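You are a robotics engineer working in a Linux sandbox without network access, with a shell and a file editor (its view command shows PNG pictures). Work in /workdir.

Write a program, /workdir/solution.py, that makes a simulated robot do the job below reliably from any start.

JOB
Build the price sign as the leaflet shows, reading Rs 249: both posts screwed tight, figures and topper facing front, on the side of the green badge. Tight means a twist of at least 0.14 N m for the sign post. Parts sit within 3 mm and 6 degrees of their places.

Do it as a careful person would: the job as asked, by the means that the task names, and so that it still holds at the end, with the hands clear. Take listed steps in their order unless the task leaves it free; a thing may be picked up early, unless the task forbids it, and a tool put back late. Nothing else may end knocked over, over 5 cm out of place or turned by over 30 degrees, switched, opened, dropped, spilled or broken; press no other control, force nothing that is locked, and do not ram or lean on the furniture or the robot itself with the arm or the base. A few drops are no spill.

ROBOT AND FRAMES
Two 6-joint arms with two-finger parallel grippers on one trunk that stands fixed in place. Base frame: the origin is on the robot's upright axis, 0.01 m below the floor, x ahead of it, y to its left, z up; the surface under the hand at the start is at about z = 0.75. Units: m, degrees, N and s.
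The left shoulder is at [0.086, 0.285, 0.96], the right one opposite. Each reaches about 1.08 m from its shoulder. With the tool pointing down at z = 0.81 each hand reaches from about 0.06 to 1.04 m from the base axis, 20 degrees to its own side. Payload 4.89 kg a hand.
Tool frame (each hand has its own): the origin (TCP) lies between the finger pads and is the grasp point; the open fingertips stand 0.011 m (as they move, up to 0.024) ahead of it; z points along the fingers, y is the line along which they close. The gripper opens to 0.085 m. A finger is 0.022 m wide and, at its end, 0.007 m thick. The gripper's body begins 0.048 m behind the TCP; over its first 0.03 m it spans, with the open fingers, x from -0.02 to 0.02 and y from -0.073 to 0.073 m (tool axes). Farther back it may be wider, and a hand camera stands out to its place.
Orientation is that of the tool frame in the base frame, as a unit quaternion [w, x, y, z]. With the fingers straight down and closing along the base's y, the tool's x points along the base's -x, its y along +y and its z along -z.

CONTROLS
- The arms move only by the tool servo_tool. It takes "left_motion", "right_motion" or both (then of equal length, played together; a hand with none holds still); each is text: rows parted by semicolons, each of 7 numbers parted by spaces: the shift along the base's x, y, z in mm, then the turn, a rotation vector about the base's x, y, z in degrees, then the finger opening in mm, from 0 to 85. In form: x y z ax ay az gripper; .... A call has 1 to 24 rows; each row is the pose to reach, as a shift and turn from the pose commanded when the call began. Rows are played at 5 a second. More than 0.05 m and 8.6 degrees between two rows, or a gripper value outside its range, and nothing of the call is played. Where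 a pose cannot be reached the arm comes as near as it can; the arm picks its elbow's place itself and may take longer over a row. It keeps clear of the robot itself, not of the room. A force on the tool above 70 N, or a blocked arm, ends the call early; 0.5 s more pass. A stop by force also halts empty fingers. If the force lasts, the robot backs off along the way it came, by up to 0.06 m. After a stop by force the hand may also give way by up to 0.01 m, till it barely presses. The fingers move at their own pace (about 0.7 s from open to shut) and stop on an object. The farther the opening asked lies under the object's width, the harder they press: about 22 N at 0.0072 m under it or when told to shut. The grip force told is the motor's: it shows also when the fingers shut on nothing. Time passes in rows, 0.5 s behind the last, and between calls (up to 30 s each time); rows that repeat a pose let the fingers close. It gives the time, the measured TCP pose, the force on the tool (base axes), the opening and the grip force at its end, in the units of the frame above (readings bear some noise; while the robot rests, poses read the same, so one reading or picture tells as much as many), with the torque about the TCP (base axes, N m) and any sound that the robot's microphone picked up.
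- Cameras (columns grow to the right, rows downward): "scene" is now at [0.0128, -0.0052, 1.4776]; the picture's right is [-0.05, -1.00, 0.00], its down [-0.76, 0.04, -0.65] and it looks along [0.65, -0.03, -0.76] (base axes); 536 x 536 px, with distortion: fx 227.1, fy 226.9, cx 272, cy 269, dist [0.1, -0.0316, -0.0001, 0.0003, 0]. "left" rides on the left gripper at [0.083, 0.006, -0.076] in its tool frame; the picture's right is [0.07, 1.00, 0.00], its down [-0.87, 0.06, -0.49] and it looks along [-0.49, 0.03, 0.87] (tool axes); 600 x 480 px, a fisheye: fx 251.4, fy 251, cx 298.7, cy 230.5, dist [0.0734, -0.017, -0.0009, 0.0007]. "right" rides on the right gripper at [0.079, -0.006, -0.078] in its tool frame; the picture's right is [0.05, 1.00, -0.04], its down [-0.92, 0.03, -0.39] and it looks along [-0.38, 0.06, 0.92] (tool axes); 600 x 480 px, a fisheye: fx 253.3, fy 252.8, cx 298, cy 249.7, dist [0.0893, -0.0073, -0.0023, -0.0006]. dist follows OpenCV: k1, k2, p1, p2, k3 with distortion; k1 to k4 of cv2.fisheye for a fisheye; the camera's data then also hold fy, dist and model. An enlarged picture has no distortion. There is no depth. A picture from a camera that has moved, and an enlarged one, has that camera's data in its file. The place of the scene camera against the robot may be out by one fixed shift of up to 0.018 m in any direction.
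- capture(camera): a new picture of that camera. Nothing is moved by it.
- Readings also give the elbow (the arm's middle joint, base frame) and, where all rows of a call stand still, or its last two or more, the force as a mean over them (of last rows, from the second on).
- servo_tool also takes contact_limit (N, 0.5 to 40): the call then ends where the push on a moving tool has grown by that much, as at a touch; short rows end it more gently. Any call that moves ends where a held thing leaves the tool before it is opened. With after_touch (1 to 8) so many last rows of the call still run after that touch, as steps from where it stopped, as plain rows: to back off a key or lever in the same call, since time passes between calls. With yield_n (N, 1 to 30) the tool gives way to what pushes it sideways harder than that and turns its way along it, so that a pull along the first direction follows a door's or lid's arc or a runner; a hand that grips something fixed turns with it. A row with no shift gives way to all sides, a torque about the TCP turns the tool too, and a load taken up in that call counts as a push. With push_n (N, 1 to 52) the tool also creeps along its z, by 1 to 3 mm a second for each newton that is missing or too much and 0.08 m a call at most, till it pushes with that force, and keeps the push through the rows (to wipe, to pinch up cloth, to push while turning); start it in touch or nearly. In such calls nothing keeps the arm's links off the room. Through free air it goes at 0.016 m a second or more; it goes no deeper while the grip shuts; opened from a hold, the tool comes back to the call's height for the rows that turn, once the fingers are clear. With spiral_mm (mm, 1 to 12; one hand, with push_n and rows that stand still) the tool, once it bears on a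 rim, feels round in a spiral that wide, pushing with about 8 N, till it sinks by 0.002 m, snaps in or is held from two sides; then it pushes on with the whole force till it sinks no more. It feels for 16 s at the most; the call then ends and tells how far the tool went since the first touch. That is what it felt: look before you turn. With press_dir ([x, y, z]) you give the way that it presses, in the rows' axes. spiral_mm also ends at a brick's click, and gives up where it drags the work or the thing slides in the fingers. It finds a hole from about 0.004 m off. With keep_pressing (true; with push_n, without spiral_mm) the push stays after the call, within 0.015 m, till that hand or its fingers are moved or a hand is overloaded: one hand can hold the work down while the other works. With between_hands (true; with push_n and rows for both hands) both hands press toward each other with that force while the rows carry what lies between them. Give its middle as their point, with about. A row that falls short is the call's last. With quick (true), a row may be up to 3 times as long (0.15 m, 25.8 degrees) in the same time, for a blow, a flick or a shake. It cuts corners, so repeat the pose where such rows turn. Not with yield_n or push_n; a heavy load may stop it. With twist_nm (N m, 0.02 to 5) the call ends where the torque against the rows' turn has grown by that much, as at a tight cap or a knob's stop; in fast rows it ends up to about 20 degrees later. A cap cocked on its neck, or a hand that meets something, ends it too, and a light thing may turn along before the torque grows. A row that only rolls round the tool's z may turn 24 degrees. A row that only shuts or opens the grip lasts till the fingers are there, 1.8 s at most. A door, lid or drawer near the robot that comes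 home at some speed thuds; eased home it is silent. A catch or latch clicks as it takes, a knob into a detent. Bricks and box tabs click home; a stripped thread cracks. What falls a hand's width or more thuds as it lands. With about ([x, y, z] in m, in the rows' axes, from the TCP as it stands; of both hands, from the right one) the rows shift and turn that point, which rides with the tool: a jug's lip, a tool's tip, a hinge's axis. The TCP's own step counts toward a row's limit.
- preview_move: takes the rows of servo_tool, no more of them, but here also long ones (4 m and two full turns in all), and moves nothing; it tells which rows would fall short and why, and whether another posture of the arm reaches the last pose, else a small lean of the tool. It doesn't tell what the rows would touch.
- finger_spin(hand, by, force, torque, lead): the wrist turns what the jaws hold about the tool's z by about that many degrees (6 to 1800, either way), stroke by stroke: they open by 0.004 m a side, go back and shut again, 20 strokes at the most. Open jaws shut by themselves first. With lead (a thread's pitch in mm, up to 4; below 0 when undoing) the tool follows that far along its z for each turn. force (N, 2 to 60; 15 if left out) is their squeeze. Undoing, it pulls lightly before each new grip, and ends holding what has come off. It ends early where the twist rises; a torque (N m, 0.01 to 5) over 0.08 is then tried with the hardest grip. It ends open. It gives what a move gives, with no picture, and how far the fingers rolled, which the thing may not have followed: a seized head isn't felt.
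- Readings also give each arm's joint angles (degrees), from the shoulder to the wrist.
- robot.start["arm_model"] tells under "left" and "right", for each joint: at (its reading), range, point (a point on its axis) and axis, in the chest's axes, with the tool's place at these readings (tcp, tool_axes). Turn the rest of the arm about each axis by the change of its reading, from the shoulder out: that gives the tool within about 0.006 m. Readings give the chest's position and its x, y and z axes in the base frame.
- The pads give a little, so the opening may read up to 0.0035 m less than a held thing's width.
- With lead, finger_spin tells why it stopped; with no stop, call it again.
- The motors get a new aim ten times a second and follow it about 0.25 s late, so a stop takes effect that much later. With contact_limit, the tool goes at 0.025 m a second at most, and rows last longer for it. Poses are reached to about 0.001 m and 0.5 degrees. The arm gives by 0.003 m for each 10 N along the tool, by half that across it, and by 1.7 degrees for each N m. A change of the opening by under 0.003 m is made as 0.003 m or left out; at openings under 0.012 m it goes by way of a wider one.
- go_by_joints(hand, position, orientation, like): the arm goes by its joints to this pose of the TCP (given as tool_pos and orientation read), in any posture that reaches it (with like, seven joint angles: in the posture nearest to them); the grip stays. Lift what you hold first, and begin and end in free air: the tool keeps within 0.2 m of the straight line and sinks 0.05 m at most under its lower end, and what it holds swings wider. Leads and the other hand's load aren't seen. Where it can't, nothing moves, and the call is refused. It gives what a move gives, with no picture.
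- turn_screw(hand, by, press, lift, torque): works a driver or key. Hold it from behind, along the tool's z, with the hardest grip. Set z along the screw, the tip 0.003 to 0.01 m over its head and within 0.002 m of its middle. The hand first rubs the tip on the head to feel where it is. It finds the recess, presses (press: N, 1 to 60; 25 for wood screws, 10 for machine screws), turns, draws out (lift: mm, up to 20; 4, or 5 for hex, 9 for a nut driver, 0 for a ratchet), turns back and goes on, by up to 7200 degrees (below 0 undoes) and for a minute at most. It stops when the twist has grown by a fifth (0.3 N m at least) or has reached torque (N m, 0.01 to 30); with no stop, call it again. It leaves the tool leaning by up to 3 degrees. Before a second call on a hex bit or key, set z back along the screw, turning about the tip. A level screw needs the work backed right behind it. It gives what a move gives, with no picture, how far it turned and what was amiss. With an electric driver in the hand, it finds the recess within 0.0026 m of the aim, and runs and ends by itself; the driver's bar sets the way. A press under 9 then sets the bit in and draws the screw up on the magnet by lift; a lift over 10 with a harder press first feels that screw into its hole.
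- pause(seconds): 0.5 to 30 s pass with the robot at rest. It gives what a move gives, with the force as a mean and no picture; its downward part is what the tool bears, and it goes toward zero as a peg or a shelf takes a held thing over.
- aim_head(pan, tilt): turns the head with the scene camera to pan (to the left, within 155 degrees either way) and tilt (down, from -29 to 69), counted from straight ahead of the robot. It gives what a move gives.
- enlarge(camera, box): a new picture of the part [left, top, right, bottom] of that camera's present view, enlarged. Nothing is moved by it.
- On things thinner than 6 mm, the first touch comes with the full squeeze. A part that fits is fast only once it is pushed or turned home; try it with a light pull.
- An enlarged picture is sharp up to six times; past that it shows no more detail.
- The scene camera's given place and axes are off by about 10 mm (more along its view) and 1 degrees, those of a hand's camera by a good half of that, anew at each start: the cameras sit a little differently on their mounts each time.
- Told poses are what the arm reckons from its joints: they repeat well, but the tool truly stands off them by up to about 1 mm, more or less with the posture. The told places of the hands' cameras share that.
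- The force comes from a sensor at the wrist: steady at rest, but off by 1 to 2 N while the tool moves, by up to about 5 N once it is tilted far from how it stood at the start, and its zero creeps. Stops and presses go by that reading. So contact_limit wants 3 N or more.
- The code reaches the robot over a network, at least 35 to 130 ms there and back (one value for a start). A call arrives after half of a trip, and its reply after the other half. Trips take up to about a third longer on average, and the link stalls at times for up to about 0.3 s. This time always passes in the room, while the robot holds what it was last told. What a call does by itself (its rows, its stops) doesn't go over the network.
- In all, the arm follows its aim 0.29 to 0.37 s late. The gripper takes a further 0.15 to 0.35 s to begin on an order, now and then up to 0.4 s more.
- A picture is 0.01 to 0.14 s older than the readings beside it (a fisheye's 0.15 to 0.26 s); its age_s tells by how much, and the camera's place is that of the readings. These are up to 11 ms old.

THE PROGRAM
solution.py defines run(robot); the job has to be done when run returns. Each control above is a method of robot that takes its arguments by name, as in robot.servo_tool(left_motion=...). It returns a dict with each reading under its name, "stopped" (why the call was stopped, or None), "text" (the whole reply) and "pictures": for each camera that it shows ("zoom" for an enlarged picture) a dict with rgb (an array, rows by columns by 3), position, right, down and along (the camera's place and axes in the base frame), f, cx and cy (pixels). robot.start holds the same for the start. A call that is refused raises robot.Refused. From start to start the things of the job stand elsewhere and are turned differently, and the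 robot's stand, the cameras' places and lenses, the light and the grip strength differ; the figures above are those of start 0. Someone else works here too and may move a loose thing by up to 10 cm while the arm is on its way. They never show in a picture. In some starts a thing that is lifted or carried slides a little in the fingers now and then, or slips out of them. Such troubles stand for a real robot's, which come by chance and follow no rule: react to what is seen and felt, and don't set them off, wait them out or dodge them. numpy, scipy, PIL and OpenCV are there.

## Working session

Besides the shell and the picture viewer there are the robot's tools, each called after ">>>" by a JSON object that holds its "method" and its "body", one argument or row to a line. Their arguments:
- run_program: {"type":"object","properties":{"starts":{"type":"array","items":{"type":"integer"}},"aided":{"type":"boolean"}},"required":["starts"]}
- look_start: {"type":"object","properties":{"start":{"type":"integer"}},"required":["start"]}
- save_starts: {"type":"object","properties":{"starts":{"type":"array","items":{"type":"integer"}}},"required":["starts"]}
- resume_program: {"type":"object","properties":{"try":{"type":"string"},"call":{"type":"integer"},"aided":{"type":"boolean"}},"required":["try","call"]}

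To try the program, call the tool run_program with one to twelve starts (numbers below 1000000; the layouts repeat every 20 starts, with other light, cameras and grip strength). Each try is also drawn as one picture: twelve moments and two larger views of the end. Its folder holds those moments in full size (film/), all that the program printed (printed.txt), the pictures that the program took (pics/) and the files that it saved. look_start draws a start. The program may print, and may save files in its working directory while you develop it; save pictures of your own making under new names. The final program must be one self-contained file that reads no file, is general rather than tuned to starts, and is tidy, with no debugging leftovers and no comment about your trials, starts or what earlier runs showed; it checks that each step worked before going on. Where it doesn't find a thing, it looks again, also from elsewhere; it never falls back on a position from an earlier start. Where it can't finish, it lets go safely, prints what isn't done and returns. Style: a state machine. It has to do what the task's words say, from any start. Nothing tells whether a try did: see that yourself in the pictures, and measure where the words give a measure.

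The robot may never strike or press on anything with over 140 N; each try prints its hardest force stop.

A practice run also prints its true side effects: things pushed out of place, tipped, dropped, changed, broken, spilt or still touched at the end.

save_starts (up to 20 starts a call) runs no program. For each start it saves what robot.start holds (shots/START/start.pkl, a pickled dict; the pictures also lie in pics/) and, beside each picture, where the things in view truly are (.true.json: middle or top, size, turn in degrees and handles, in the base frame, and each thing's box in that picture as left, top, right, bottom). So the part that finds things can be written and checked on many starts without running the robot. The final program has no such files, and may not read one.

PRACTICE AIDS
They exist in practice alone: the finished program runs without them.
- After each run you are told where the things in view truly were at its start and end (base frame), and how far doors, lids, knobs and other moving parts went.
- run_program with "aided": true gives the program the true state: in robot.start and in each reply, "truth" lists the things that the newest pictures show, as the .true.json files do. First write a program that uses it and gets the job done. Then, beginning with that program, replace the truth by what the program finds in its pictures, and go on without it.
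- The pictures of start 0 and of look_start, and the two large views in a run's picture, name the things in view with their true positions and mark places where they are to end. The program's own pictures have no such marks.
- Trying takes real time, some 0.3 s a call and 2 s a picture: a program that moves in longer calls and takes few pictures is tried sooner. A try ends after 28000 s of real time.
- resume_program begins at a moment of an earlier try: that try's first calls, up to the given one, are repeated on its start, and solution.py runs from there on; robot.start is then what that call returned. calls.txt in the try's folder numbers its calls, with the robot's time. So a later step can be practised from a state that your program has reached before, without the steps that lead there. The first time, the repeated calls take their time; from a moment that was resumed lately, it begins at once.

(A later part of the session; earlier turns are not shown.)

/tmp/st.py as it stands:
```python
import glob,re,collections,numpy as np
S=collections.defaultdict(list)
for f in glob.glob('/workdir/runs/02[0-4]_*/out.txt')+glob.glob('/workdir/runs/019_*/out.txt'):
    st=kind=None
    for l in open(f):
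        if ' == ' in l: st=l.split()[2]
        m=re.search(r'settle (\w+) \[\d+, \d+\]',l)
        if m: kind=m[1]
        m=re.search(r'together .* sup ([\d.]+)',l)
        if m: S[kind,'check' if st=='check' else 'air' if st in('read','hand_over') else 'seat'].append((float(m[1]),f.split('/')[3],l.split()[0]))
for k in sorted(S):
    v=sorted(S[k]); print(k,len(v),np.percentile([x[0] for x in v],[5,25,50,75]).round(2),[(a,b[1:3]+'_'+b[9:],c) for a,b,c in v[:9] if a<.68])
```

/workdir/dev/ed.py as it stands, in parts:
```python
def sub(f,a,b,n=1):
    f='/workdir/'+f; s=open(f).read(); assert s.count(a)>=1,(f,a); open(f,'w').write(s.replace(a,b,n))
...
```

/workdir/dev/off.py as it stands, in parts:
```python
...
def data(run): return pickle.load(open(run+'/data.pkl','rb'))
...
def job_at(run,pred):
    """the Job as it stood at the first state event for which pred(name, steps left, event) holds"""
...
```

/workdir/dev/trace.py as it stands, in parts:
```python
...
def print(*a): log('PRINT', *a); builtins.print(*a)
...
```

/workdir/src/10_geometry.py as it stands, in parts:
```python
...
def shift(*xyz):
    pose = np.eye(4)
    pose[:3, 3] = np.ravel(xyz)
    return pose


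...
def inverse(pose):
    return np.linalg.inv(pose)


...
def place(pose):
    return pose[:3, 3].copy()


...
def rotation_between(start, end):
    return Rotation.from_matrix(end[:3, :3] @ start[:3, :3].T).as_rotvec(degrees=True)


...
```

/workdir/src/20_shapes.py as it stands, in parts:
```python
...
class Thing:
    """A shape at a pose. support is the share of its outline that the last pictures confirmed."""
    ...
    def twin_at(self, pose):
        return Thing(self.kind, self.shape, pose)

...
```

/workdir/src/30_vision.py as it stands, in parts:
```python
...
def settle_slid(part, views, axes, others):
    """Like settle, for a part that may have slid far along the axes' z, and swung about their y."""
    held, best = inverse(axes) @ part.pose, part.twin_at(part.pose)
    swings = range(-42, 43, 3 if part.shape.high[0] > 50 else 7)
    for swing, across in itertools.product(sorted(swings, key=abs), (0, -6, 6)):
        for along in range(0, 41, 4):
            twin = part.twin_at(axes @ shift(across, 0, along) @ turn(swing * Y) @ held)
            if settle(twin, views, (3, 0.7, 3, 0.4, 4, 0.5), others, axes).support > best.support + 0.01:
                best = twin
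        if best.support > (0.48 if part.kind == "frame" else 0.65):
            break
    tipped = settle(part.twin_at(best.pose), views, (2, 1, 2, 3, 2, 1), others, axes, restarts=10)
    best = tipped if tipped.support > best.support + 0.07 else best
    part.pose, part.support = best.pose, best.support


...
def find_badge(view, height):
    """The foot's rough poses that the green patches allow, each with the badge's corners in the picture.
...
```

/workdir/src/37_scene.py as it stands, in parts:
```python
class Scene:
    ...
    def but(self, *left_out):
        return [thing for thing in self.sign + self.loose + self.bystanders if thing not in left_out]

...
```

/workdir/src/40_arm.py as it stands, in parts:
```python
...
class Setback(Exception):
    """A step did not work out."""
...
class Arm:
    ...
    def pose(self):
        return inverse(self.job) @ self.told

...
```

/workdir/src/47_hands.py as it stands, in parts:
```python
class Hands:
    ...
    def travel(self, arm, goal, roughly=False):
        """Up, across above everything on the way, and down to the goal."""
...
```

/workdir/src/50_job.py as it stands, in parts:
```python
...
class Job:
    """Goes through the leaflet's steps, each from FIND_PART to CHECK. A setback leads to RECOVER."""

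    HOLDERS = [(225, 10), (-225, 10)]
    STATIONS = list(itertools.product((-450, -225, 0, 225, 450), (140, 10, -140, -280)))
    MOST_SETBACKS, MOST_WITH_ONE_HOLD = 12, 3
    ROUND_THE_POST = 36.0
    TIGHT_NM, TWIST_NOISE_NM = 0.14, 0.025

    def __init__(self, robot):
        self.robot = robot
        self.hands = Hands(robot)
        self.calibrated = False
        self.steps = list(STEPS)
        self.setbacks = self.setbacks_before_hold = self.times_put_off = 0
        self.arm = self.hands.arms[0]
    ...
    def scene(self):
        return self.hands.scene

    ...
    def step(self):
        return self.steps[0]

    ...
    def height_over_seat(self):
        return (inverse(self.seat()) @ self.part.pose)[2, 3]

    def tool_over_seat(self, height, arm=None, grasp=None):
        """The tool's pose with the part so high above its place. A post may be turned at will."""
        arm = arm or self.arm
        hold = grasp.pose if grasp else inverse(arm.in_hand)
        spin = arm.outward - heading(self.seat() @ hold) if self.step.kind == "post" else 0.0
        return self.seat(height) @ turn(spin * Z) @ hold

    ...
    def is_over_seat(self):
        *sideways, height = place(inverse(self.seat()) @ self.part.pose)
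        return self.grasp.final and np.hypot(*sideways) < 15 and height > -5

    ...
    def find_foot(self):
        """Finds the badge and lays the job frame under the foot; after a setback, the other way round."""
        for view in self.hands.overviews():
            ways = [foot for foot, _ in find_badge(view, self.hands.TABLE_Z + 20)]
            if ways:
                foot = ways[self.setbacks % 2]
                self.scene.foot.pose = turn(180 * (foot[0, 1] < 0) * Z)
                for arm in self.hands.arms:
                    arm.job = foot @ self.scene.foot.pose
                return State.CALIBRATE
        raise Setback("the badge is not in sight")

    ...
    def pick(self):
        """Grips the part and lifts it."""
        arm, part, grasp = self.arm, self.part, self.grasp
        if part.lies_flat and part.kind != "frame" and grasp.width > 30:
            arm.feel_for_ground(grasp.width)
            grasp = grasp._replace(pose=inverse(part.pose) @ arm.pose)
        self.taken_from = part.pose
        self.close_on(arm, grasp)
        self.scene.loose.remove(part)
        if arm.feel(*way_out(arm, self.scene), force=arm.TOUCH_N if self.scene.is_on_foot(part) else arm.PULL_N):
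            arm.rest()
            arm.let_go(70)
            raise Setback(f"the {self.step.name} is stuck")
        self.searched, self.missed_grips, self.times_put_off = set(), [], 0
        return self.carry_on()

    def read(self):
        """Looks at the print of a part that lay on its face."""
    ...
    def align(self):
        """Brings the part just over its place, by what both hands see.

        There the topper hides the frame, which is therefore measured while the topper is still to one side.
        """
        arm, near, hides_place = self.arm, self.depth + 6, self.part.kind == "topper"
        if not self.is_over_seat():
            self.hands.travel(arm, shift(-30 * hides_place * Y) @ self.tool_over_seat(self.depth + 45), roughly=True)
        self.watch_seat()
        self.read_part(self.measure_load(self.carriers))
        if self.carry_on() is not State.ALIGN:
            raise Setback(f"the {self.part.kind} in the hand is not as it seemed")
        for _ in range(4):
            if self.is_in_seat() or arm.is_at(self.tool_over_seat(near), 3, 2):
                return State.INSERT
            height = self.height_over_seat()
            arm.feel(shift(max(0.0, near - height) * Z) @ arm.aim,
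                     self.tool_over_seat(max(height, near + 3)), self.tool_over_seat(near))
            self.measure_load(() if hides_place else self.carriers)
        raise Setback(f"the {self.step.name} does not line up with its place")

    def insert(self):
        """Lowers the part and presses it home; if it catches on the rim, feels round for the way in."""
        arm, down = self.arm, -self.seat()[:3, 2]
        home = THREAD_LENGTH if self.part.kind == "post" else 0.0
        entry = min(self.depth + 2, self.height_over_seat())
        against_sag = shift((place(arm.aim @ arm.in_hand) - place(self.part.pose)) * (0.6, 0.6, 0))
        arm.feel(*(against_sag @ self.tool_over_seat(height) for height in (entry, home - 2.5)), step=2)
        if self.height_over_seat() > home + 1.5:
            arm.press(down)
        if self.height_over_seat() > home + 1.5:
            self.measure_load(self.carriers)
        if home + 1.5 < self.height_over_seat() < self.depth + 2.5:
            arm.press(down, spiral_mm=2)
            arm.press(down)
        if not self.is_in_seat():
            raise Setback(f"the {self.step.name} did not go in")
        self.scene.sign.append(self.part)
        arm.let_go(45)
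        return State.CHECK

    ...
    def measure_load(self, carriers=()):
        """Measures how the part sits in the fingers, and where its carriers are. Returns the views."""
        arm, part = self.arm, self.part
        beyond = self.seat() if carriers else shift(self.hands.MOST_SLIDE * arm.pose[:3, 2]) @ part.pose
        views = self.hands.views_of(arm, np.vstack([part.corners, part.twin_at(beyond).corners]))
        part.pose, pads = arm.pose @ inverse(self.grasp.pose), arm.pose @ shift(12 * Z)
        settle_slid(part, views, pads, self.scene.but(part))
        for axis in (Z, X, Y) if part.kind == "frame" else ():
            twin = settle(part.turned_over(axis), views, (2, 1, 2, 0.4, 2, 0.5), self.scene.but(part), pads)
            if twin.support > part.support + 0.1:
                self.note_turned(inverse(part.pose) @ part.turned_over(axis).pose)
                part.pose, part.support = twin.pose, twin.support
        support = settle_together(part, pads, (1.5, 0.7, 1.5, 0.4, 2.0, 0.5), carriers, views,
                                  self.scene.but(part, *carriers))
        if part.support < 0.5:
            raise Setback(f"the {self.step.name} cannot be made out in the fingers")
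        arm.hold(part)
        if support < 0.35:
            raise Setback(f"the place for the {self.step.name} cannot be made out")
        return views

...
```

```bash
cd /workdir && sed -n '/^class Thing/,$p' src/20_shapes.py; cat src/45_plan.py
```

```text
class Thing:
    """A shape at a pose. support is the share of its outline that the last pictures confirmed."""

    def __init__(self, kind, shape, pose):
        self.kind, self.shape, self.pose = kind, shape, pose
        self.support = 0.0
        self.label = None

    @property
    def middle(self):
        return apply(self.pose, self.shape.middle)

    @property
    def corners(self):
        return apply(self.pose, self.shape.corners)

    @property
    def skin(self):
        return apply(self.pose, self.shape.skin(4.0))

    @property
    def bottom(self):
        return apply(self.pose, self.shape.skin(500.0))[:, 2].min()

    @property
    def top(self):
        return self.corners[:, 2].max()

    @property
    def stands(self):
        return lean(self.pose) < 20

    @property
    def lies_flat(self):
        return self.kind != "post" and abs(self.pose[2, 1]) > np.cos(np.radians(5))

    def twin_at(self, pose):
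        return Thing(self.kind, self.shape, pose)

    def turned_over(self, axis):
        """A twin in the same place, half a turn round one of its own axes."""
        middle = self.shape.plate.mean(1)
        return self.twin_at(self.pose @ shift(middle) @ turn(180 * axis) @ shift(-middle))

    def levelled(self):
        """A twin in the same place, with its most nearly level face quite level."""
        normal = self.pose[:3, np.abs(self.pose[2, :3]).argmax()]
        tilt = turn(np.degrees(np.sign(normal[2]) * np.cross(normal, Z)))
        return self.twin_at(shift(self.middle) @ tilt @ shift(-self.middle) @ self.pose)

    def clearance(self, points):
        return self.shape.clearance(apply(inverse(self.pose), points))

    def overlaps(self, other):
        return np.mean(other.clearance(apply(self.pose, self.shape.core)) < -0.5) > 0.05

    def least_clearance(self, points, most=30.0):
        points = apply(inverse(self.pose), points)
        near = np.all((points > self.shape.low - most) & (points < self.shape.high + most), axis=1)
        return self.shape.clearance(points[near]).min(initial=most)

    def hides(self, eye, points, margin):
        back = inverse(self.pose)
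        return self.shape.hides(apply(back, eye), apply(back, points), margin)


# The kit's proportions; its true size is measured on the foot.
FOOT_TOP, BADGE_TOP, STUD_TOP, STUD_X = 14.0, 14.3, 26.0, 55.0
BADGE = np.array([(-39.9, -41.2, BADGE_TOP), (39.9, -41.2, BADGE_TOP),
                  (39.9, -23.2, BADGE_TOP), (-39.9, -23.2, BADGE_TOP)])
POST_SHOULDER, POST_TOP, THREAD_LENGTH, THREAD_PITCH = 70.0, 82.0, 3.75, 1.25
FRAME_TOP, SLOT_FLOOR, SLOT_PITCH, HOLE_X, HOLE_DEPTH = 58.0, 16.0, 45.5, 102.0, 14.0
TILE_TOP, TOPPER_TOP = 66.0, 84.0
FINGER_WIDTH = 22.0
BOARD_THICKNESS, BOARD_BACK, HOLDER_TOP = 12.0, 150.0, 11.0


def kit_shapes(scale):
    dividers = SLOT_PITCH * np.arange(-2, 3)
    frame = [(-111, 111, -9, 9, 0, SLOT_FLOOR), (-111, -93.2, -9, 9, SLOT_FLOOR, FRAME_TOP),
             (93.2, 111, -9, 9, SLOT_FLOOR, FRAME_TOP), (-93.2, 93.2, 3, 6.4, SLOT_FLOOR, FRAME_TOP),
             (-93.2, 93.2, -5.8, -3.1, SLOT_FLOOR, 22.5)]
    frame += [(x - 1.5, x + 1.5, -3.1, 3, SLOT_FLOOR, 57.5) for x in dividers]
    frame += [(max(x - 4.3, -92.5), min(x + 4.3, 92.5), -5.8, -3.1, 22.5, 56) for x in dividers]
    return {
        "foot": Shape([(-100, 100, -42.5, 42.5, 0, FOOT_TOP)],
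                      [(x, 0, FOOT_TOP, STUD_TOP - 1, 3.8) for x in (-STUD_X, STUD_X)],
                      [(x, 0, STUD_TOP, 3) for x in (-STUD_X, STUD_X)],
                      np.hstack([BADGE, np.roll(BADGE, 1, 0)]), bevel=2.5, scale=scale),
        "post": Shape(rods=[(0, 0, 0, 21.3, 12.9), (0, 0, 21.3, 23.5, 10.5), (0, 0, 25.6, POST_SHOULDER, 8),
                            (0, 0, 21.3, 26, 8), (0, 0, POST_SHOULDER, 80, 4.5), (0, 0, 79, POST_TOP, 3.3)],
                      rings=[(0, 0, 0.3, 12.9), (0, 0, 14, 12.9), (0, 0, 21.3, 12.9), (0, 0, 25.6, 8),
                             (0, 0, POST_SHOULDER, 8), (0, 0, POST_TOP, 3.3)], scale=scale),
        "frame": Shape(frame, rings=[(x, 0, FRAME_TOP, 4.6) for x in (-HOLE_X, HOLE_X)],
                       bevel=0.4, colour="light", scale=scale),
        "tile": Shape([(-21, 21, -2.5, 2.5, 0, TILE_TOP)], bevel=0.7, colour="yellow", scale=scale),
        "topper": Shape([(-111, 111, -4, 4, 42.5, TOPPER_TOP)],
                        [(x, 0, 0, 42.5, 4) for x in (-HOLE_X, HOLE_X)], bevel=1.3, colour="red", scale=scale),
    }


def lying_post(shape, level, propped=0.0):
    """The pose of a post that lies on a level, with its top or its base propped up by so many degrees."""
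    post = Thing("post", shape, turn((95.8 - propped) * X))
    return shift((level - post.bottom) * Z) @ post.pose


def fingertip(opening):
    """How far the fingertips stand ahead of the TCP."""
    return float(np.interp(opening, (0, 25, 40, 55, 70, 85), (24.2, 24.0, 22.8, 20.3, 16.5, 11.0)))


@functools.lru_cache(50)
def gripper_shape(opening, camera_place):
    half, tip = opening / 2, fingertip(opening)
    knuckle, elbow = half + 31, 62 + opening / 8
    side = [(11, half, half + 7, tip - 7, tip), (11, half, half + 13.5, tip - 34, tip - 7),
            (14, half, half + 14, tip - 44, tip - 34), (19, half, half + 15, -50, tip - 44),
            (8, half, knuckle, tip - 53, tip - 44), (8, half, (knuckle + elbow) / 2, -48, tip - 53),
            (8, 30, elbow, -95, -48)]
    boxes = [(-x, x, *sorted((sign * y0, sign * y1)), z0, z1)
             for x, y0, y1, z0, z1 in side for sign in (-1, 1)]
    x, y, z = camera_place
    boxes += [(-20, 20, -40, 40, -98, -48), (-40, 40, -40, 40, -200, -98), (-56, -30, -17, 17, -117, -80),
              (x - 22, x + 22, y - 20, y + 20, z - 42, z - 3)]
    return Shape(boxes)


# ----------------------------------------------------------------------------
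# The leaflet's steps, and the ways to take hold of the parts.
# ----------------------------------------------------------------------------

# A part's place over the foot's middle, the kinds that carry it, and how far it goes in.
Step = namedtuple("Step", "name kind label x z carriers depth")
FRAME_SEAT = FOOT_TOP + POST_SHOULDER
STEPS = [
    *(Step(f"{side} post", "post", None, x, FOOT_TOP, ("foot",), STUD_TOP - FOOT_TOP)
      for side, x in (("right", STUD_X), ("left", -STUD_X))),
    Step("frame", "frame", None, 0, FRAME_SEAT, ("foot", "post"), POST_TOP - POST_SHOULDER),
    *(Step(f"tile {label}", "tile", label, (slot - 1.5) * SLOT_PITCH, FRAME_SEAT + SLOT_FLOOR, ("frame",),
           FRAME_TOP - SLOT_FLOOR) for slot, label in enumerate(("Rs", "2", "4", "9"))),
    Step("topper", "topper", "offer", 0, FRAME_SEAT + FRAME_TOP - HOLE_DEPTH, ("frame",), HOLE_DEPTH),
]

# The tool's pose in the part's frame, the width held, the opening before, how much worse than the best
# the hold is, whether it is square and roomy enough for taking over, and whether the part can be put in with it.
Grasp = namedtuple("Grasp", "pose width opening cost plain final")
PITCHES = (0, -20, 20, -40, 40)


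def top_grasps(kind, shape, scale):
    """Holds from the part's top, as it is put in."""
    width, middle, depths, offsets, tilts = {
        "post": (16, 0, (41, 30, 22), (0,), (0,)),
        "frame": (12.2, 0.3, (32, 22, 13), (0, -SLOT_PITCH, SLOT_PITCH), (0, -15, 15)),
        "tile": (5, 0, (20,), (0, -7, 7), (0,)),
        "topper": (8, 0, (32, 20), (0, -25, 25), (0, -15, 15)),
    }[kind]
    sides = range(0, 360, 15 if kind == "post" else 180)
    for depth, offset, tilt, side, play in itertools.product(depths, offsets, tilts, sides, (16, 9)):
        tips = (scale * offset, middle, shape.high[2] - scale * depth)
        cost = (depths[0] - depth) / 10 + abs(offset) / 15 + abs(tilt) / 8 + (16 - play) / 5
        pose = from_above(tips, side, tilt) @ shift(-fingertip(width) * Z)
        yield Grasp(pose, scale * width, width + play, cost, (tilt, play) == (0, 16), True)


def post_grasps(scale):
    """Holds on a post from its side, by its base or its shaft."""
    spots = ((10, 25.8, 0), (16, 25.8, 1.5), (3, 25.8, 2), (37, 16, 2), (60, 16, 3))
    for (z, width, cost), sink, spin, camera_side, pitch, play in itertools.product(
            spots, (7, 3.5), range(0, 360, 15), (-1, 1), PITCHES, (14, 8)):
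        pose = turn(spin * Z) @ pose_from(scale * z * Z, Y, camera_side * Z) @ turn(pitch * Y)
        yield Grasp(pose @ shift((sink - fingertip(width)) * Z), scale * width, scale * width + play,
                    cost + (7 - sink) * 0.8 + (1 + camera_side) / 2 + abs(pitch) / 20 + (14 - play) / 5,
                    (sink, spin % 90, pitch, play) == (7, 0, 0, 14), False)


def plate_grasps(shape):
    """Holds on a plate, or on one of its legs, by two opposite sides and coming in over a third."""
    axes = np.eye(3)
    for body, (closing, entering, along) in itertools.product([shape.plate, *shape.hulls[len(shape.boxes):]],
                                                              itertools.permutations(range(3))):
        width, deep, long = np.ptp(body, axis=1)[[closing, entering, along]]
        if width > 70:
            continue
        depths = {min(20, deep + 5), min(16, deep - 1.2), min(11, deep - 1.2)}
        offsets = 0.205 * long * np.arange(-2, 3) if long > 25 else (0,)
        for way, camera_side, offset, depth, pitch, play in itertools.product(
                (-1, 1), (-1, 1), offsets, depths, PITCHES, (14, 8)):
            inward, corner = way * axes[entering], FINGER_WIDTH / 2 * abs(np.sin(np.radians(pitch)))
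            tips = body.mean(1) + offset * axes[along] + (depth - corner - deep / 2) * inward
            pose = pose_from(tips, inward, camera_side * axes[along]) @ turn(pitch * Y) @ shift(-fingertip(width) * Z)
            cost = distance(tips, shape.plate.mean(1)) / 30 + 1 - depth / max(depths) + abs(pitch) / 15
            yield Grasp(pose, width, width + play, cost + (14 - play) / 5,
                        (depth, pitch, play) == (max(depths), 0, 14), False)


@functools.lru_cache
def all_grasps(kind, scene):
    others = post_grasps(scene.scale) if kind == "post" else plate_grasps(scene.shapes[kind])
    return [*top_grasps(kind, scene.shapes[kind], scene.scale), *others]


def standoff(part, pose, height=46.0):
    """The tool's pose drawn back along the fingers, till it is well above the loose parts."""
    return pose @ shift((max(part.top, TOPPER_TOP) + height - pose[2, 3]) / pose[2, 2] * Z)


def room_to_take(arm, scene, part, grasp, least):
    """How far the hand stays from other things on its way to the hold; least or less if it is not enough."""
    pose = part.pose @ grasp.pose
    if arm.gripper_at(pose, grasp.opening).least_clearance(part.skin) < -2:
        return least
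    room, start = np.inf, standoff(part, pose)
    for share, opening in ((0, grasp.opening), (1, 85), *((share, grasp.opening) for share in (0.2, 0.45, 0.7))):
        if room > least:
            gripper = arm.gripper_at(arm.within_reach(pose + share * (start - pose)), opening)
            room = min(room, scene.room_for(gripper, part))
    return room


def fit_together(giver, given, taker, taken):
    """Whether both hands have room on a part at once, at an angle at which they can meet."""
    if not -0.4 < given.pose[:3, 2] @ taken.pose[:3, 2] < 0.7:
        return False
    openings = ((given.width, taken.opening + 6), (given.width, taken.width), (given.width + 12, taken.width))
    return all(taker.gripper_at(taken.pose, coming).least_clearance(giver.gripper_at(given.pose, going).skin, 4.0) > 3
               for going, coming in openings)


def way_out(arm, scene):
    """Poses that lift the held part: straight up, or out from under what hangs over it."""
    def tightness(way):
        rows = arm.path([*way, shift(140 * Z) @ way[-1]], 20)
        bodies = [arm.load.twin_at(row @ arm.in_hand) for row in rows]
        bodies += [arm.gripper_at(row, arm.width) for row in rows]
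        return sum(max(0.0, 4 - scene.room_for(body)) for body in bodies) + len(rows) / 2

    straight = [shift(19 * Z) @ arm.aim]
    if tightness(straight) < 8:
        return straight
    return min([straight] + [[shift(rise * Z) @ arm.aim, shift(apply(turn(side * Z), (reach, 0, rise))) @ arm.aim]
                             for rise, reach, side in itertools.product((19, 3), (25, 55, 95), range(0, 360, 45))],
               key=tightness)
```

```bash
cd /workdir && cat dev/ed.py && cat > /tmp/e.py <<'E'
exec(open('/workdir/dev/ed.py').read())
sub('src/30_vision.py','''    """Like settle, for a part that may have slid far along the axes' z, and swung about their y."""
    held, best = inverse(axes) @ part.pose, part.twin_at(part.pose)
    swings = range(-42, 43, 3 if part.shape.high[0] > 50 else 7)
    for swing, across in itertools.product(sorted(swings, key=abs), (0, -6, 6)):
''','''    """Like settle, for a part that may have slid far along the axes' z and x, and swung about their y."""
    held, best = inverse(axes) @ part.pose, part.twin_at(part.pose)
    slips = itertools.product(range(-42, 43, 3 if part.shape.high[0] > 50 else 7), range(-30, 31, 6))
    for swing, across in sorted(slips, key=lambda slip: abs(slip[0]) + 1.5 * abs(slip[1]))[:150]:
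''')
sub('src/30_vision.py','''        if best.support > (0.48 if part.kind == "frame" else 0.65):
''','''        if best.fits_well:
''')
sub('src/20_shapes.py','''    @property
    def lies_flat(self):
        return self.kind != "post" and abs(self.pose[2, 1]) > np.cos(np.radians(5))
''','''    @property
    def lies_flat(self):
        return self.kind != "post" and self.top - self.bottom < self.shape.high[1] - self.shape.low[1] + 8

    @property
    def fits_well(self):
        """Much of the frame's outline is white on white, so less of it is ever confirmed."""
        return self.support > (0.49 if self.kind == "frame" else 0.65)
''')
sub('src/50_job.py','''        if part.support < 0.5:
            raise Setback(f"the {self.step.name} cannot be made out in the fingers")''','''        if not part.fits_well:
            raise Setback(f"the {self.step.name} cannot be made out in the fingers")''')
E
python /tmp/e.py; grep -n "lies_flat" src/*.py
cat > /tmp/t.py <<'E'
exec(open('/workdir/dev/off.py').read())
run='024_start501'
j=job_at(run,lambda n,s,e:n=='align' and e[2]>=124)
D=data('/workdir/runs/'+run)
for e in D['events']:
    if e[0]=='fit' and len(e[1])==2 and len(e[2])==1 and 126<=e[1][0][0]<=138:
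        V=[j.view(n) for n,_ in e[1]]
        t=Thing('tile',j.scene.shapes['tile'],e[3].copy())
        pads=V[0].blockers[0].pose@shift(12*Z)
        t0=time.time(); settle_slid(t,V,pads,j.scene.but(t)); print([n for n,_ in e[1]],place(inverse(e[3])@t.pose),rotation_between(e[3],t.pose),'%.2f'%t.support,'%.0fs'%(time.time()-t0))
E
python /tmp/t.py
cat > /tmp/st2.py <<'E'
exec(open('/tmp/st.py').read().split('for k in sorted')[0])
for k in sorted(S):
    if k[0]!='frame': print(k,[(a,b[1:3]+'_'+b[9:],c) for a,b,c in sorted(S[k]) if .44<a<.76 and '19_start201' not in b])
E
python /tmp/st2.py
```

```text
def sub(f,a,b,n=1):
    f='/workdir/'+f; s=open(f).read(); assert s.count(a)>=1,(f,a); open(f,'w').write(s.replace(a,b,n))
def between(f,a,b,new):
    f='/workdir/'+f; s=open(f).read(); i=s.index(a); j=s.index(b,i) if b else len(s); open(f,'w').write(s[:i]+new+s[j:])
src/20_shapes.py:167:    def lies_flat(self):
src/50_job.py:169:        if part.lies_flat:
src/50_job.py:181:        if part.lies_flat and part.kind != "frame" and grasp.width > 30:
[126, 127] [ -0.09  -0.28 -15.13] [ -0.39 -20.76  -0.24] 0.87 16s
[128, 129] [  0.09  -0.07 -15.29] [  0.03 -20.74   0.  ] 0.89 16s
[131, 132] [  0.07  -0.15 -15.16] [ -0.21 -20.98  -0.01] 0.96 9s
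[133, 134] [ -0.14  -0.37 -14.96] [ -0.17 -21.03  -0.19] 0.95 15s
[135, 136] [ -0.04  -0.51 -14.99] [ -0.24 -20.81  -0.18] 0.96 11s
[137, 138] [  0.27  -0.72 -15.24] [ -0.58 -21.13  -0.15] 0.91 19s
('post', 'air') []
('post', 'check') []
('post', 'seat') []
('tile', 'air') []
('tile', 'check') [(0.52, '20_314', '629.3'), (0.52, '21_402', '784.8'), (0.53, '21_402', '769.9'), (0.54, '20_314', '648.0'), (0.58, '20_300', '804.0'), (0.59, '20_300', '786.2'), (0.68, '19_202', '575.7'), (0.69, '21_403', '1032.4')]
('tile', 'seat') [(0.49, '24_501', '1036.1'), (0.5, '24_501', '1020.0'), (0.5, '24_501', '1058.1'), (0.5, '24_501', '1074.8'), (0.5, '24_501', '1109.3'), (0.51, '24_501', '1088.8')]
('topper', 'air') []
('topper', 'check') []
('topper', 'seat') []
```

```bash
cd /workdir && cat > /tmp/e.py <<'E'
exec(open('/workdir/dev/ed.py').read())
sub('src/30_vision.py','1.5 * abs(slip[1]))[:150]:','1.5 * abs(slip[1])):')
sub('src/50_job.py','MOST_SETBACKS, MOST_WITH_ONE_HOLD = 12, 3','MOST_SETBACKS, MOST_WITH_ONE_HOLD = 20, 3')
sub('src/50_job.py','''        if part.lies_flat and part.kind != "frame" and grasp.width > 30:
''','''        if part.kind in ("tile", "topper") and abs(grasp.pose[1, 2]) > 0.7 and grasp.width > 30:
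''')
sub('src/50_job.py','''        """Grips the part and lifts it."""''','''        """Grips the part and lifts it. For the edges of a lying plate, the fingers first feel for the ground."""''')
sub('src/50_job.py','''    @property
    def gives_up(self):''','''    @property
    def hides_place(self):
        return self.step.kind == "topper"

    @property
    def gives_up(self):''')
sub('src/50_job.py','''        arm, near, hides_place = self.arm, self.depth + 6, self.part.kind == "topper"
        if not self.is_over_seat():
            self.hands.travel(arm, shift(-30 * hides_place * Y) @ self.tool_over_seat(self.depth + 45), roughly=True)
''','''        arm, near, aside = self.arm, self.depth + 6, shift(-30 * self.hides_place * Y)
        if not self.is_over_seat():
            self.hands.travel(arm, aside @ self.tool_over_seat(self.depth + 45), roughly=True)
''')
sub('src/50_job.py','self.measure_load(() if hides_place else self.carriers)','self.measure_load(() if self.hides_place else self.carriers)')
sub('src/50_job.py','''        if self.height_over_seat() > home + 1.5:
            self.measure_load(self.carriers)
''','''        if self.height_over_seat() > home + 1.5:
            self.measure_load(() if self.hides_place else self.carriers)
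''')
sub('src/50_job.py','''            ways = [foot for foot, _ in find_badge(view, self.hands.TABLE_Z + 20)]
            if ways:
                foot = ways[self.setbacks % 2]
''','''            ways = [foot for foot, _ in find_badge(view, self.hands.TABLE_Z + 20)
                    if np.hypot(*place(foot)[:2]) < self.FARTHEST_FOOT]
            if ways:
                foot = ways[self.setbacks % len(ways)]
''')
sub('src/50_job.py','''after a setback, the other way round."""''','''after a setback, the next likeliest way."""''')
sub('src/50_job.py','''    ROUND_THE_POST = 36.0
''','''    FARTHEST_FOOT, ROUND_THE_POST = 930.0, 36.0
''')
E
python /tmp/e.py; python dev/brief.py 024_start511 | sed -n 1,200p | cut -c1-200 | grep -n -i "setback\|choose\|ground" | sed -n 1,60p
```

```text
3: 102.0 choose True left [-229.89 -81.75 39.96] side 120 lean 180 [ 0. 0. 64.05] (15.600224731815558, 32, 0.0, True, True) room 28.2
8: 207.1 choose True left [-155.74 -41.46 40.02] side 120 lean 180 [ 0. 0. 64.05] (15.600224731815558, 32, 0.0, True, True) room 30.0
13: 307.7 choose True left [-212.29 24.86 28.81] side 32 lean 180 [ 0. 0.3 49.45] (11.895171358009362, 28.2, 0.0, True, True) room 24.8
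17: 373.7 choose True right [165.38 -89.39 32.22] side -13 lean 180 [ 0. 0. 69.01] (4.875070228692362, 21, 0.0, True, True) room 29.2
21: 421.4 choose True right [307.59 -9.07 32.63] side 163 lean 180 [ 0. 0. 69.01] (4.875070228692362, 21, 0.0, True, True) room 25.8
25: 442.3 PRINT Setback in align: the tile slipped out of the fingers
28: 490.6 choose True right [267.43 21.6 30.77] side 123 lean 155 [27.41 0. 32.18] (64.35092701873918, 78.35092701873918, 0.765843165350264, False, False) room 7.9
34: 573.8 choose True right [137.67 3.91 33.01] side 163 lean 180 [-6.83 0. 69.01] (4.875070228692362, 21, 0.4666666666666667, True, True) room 7.1
38: 595.6 PRINT Setback in align: the tile slipped out of the fingers
41: 642.7 choose True right [164.49 29.18 17.27] side 42 lean 159 [ 0. 21.4 45.37] (40.95058992101584, 54.95058992101584, 1.0695056174815212, False, False) room 12.3
47: 679.4 PRINT Setback in hand_over: the tile slipped out of the fingers
50: 726.0 choose True left [ -93.74 -246.89 -9.27] side 117 lean 174 [ 0. -21.4 32.18] (40.95058992101584, 54.95058992101584, 0.6690948066668057, False, False) room 2.8
53: 754.5 PRINT Setback in pick: the fingers did not close on the tile 4
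56: 801.4 choose True left [ -70.87 -233.95 -9.75] side 118 lean 177 [ 0. -21.4 32.18] (40.95058992101584, 54.95058992101584, 0.6690948066668057, False, False) room 3.9
58: 826.6 ground [ 0.2 -0.02 -1.5 ] tips at -13.8
61: 833.9 PRINT Setback in hand_over: the tile slipped out of the fingers
64: 881.5 choose True right [ 151.67 -144.14 -1.21] side -68 lean 170 [ 0. 21.4 32.18] (40.95058992101584, 54.95058992101584, 0.6690948066668057, False, False) room 12.0
66: 902.5 choose True right [ 151.66 -143.96 -2.59] side -68 lean 169 [ 0. 21.4 32.18] (40.95058992101584, 54.95058992101584, 0.6690948066668057, False, False) room 8.3
69: 920.5 PRINT Setback in pick: the fingers did not close on the tile 4
72: 969.9 choose True right [ 161.11 -139.31 -1.79] side -66 lean 168 [ 0. 21.4 45.37] (40.95058992101584, 54.95058992101584, 1.0695056174815212, False, False) room 8.1
74: 990.5 PRINT Setback in pick: the fingers did not close on the tile 4
77:1040.1 choose True right [ 170.18 -135.42 -1.21] side -65 lean 167 [ 0. 21.4 32.18] (40.95058992101584, 54.95058992101584, 0.6690948066668057, False, False) room 8.4
79:1057.9 PRINT Setback in pick: the fingers did not close on the tile 4
82:1106.1 choose True right [ 165.49 -135.84 -1.4 ] side -70 lean 172 [ 0. 23.8 66.3] (40.95058992101584, 54.95058992101584, 2.8446569382857096, False, False) room 9.0
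84:1126.4 PRINT Setback in pick: the fingers did not close on the tile 4
87:1175.9 choose True right [ 164.04 -139.72 -1.97] side -62 lean 168 [ 0. 21.4 18.98] (40.95058992101584, 54.95058992101584, 1.0695056174815212, False, False) room 5.7
91:1199.7 PRINT Setback in read: the tile slipped out of the fingers
94:1247.9 choose True right [ 237.01 -105.43 5.47] side 119 lean 161 [ 0. -21.4 32.18] (40.95058992101584, 54.95058992101584, 0.6690948066668057, False, False) room 9.4
99:1339.2 choose True right [231.44 -63.15 32.43] side 0 lean 179 [ 0. 0. 69.01] (4.875070228692362, 21, 0.0, True, True) room 30.0
103:1382.7 choose True left [-205. 107.6 41.68] side -0 lean 179 [ 0. 0. 74.84] (7.800112365907779, 24, 0.0, True, True) room 30.0
```

```bash
cd /workdir && cat dev/chaos.py dev/build.sh; cat dev/drop.py | head -50; dev/build.sh dev/trace.py dev/drop.py dev/chaos.py && python -c "import ast;ast.parse(open('solution.py').read())" && awk 'length>120' src/*.py
```

```text
# ---- development: staged drops, and parts that are not where they were seen ----
_DONE = []
_travel = Hands.travel
def _chaos_travel(self, arm, goal, roughly=False):
    if arm.load and _J[0].steps and _J[0].step.name not in _DONE and _rng.random() < 0.55:
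        _DONE.append(_J[0].step.name); _DROP['due'] = True
    return _travel(self, arm, goal, roughly)
Hands.travel = _chaos_travel
_reach = Job.reach
def _chaos_reach(self):
    if not self.setbacks and _rng.random() < 0.1:
        move = apply(turn(_rng.uniform(0, 360) * Z), _rng.uniform(10, 100) * X)
        self.part.pose = shift(move) @ self.part.pose
        log('   MOVED', self.part.kind, move)
    return _reach(self)
Job.reach = _chaos_reach
def print(*a): log('PRINT', *a); 'Setback' in a[0] or builtins.print(*a)
#!/bin/sh
# dev/build.sh [extra files]: no argument = the final program
cd /workdir && cat src/*.py "$@" > solution.py && python -m py_compile solution.py && rm -rf __pycache__ && wc -l solution.py


# ---- development: open the fingers at a random point of a carry ----
_rng = np.random.default_rng()
_DROP = {'due': False, 'count': 0}
_play = Arm.play
def _dropping_play(self, rows, **options):
    if not (_DROP['due'] and self.load and not options and len(rows) > 6):
        return _play(self, rows, **options)
    _DROP['due'] = False; _DROP['count'] += 1
    k = int(_rng.integers(0, min(len(rows), 21)))
    poses = [self.job @ row for row in (rows + [rows[-1]] * 3)[:k + 4]]
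    text = "; ".join(" ".join(f"{v:.3f}" for v in (*(place(p) - place(self.commanded)), *rotation_between(self.commanded, p), 0 if i < k else min(85, self.width + 8))) for i, p in enumerate(poses))
    log('   DROP', self.load.kind, 'row', k, 'of', len(rows), 'at', place(rows[k]))
    self.readings.update(self.robot.servo_tool(**{self.name + "_motion": text}))
    self.commanded = self.told if self.readings['stopped'] else poses[-1]
    return _play(self, [self.aim])
Arm.play = _dropping_play
def _truth(job):
    for x in _R.get('truth', []):
        if any(w in x['name'] for w in ('post', 'tile', 'frame', 'topper')):
            c = apply(inverse(job.arm.job), 1000 * np.array(x['centre']))
            yield x['name'], c, {k: v for k, v in x.items() if k not in ('name', 'centre', 'box')}
2193 solution.py
```

```bash
cd /workdir && dev/build.sh dev/trace.py && grep -c "_DROP" solution.py; rm -rf keep/src_025; cp -r src keep/src_025
```

```text
2151 solution.py
0
```

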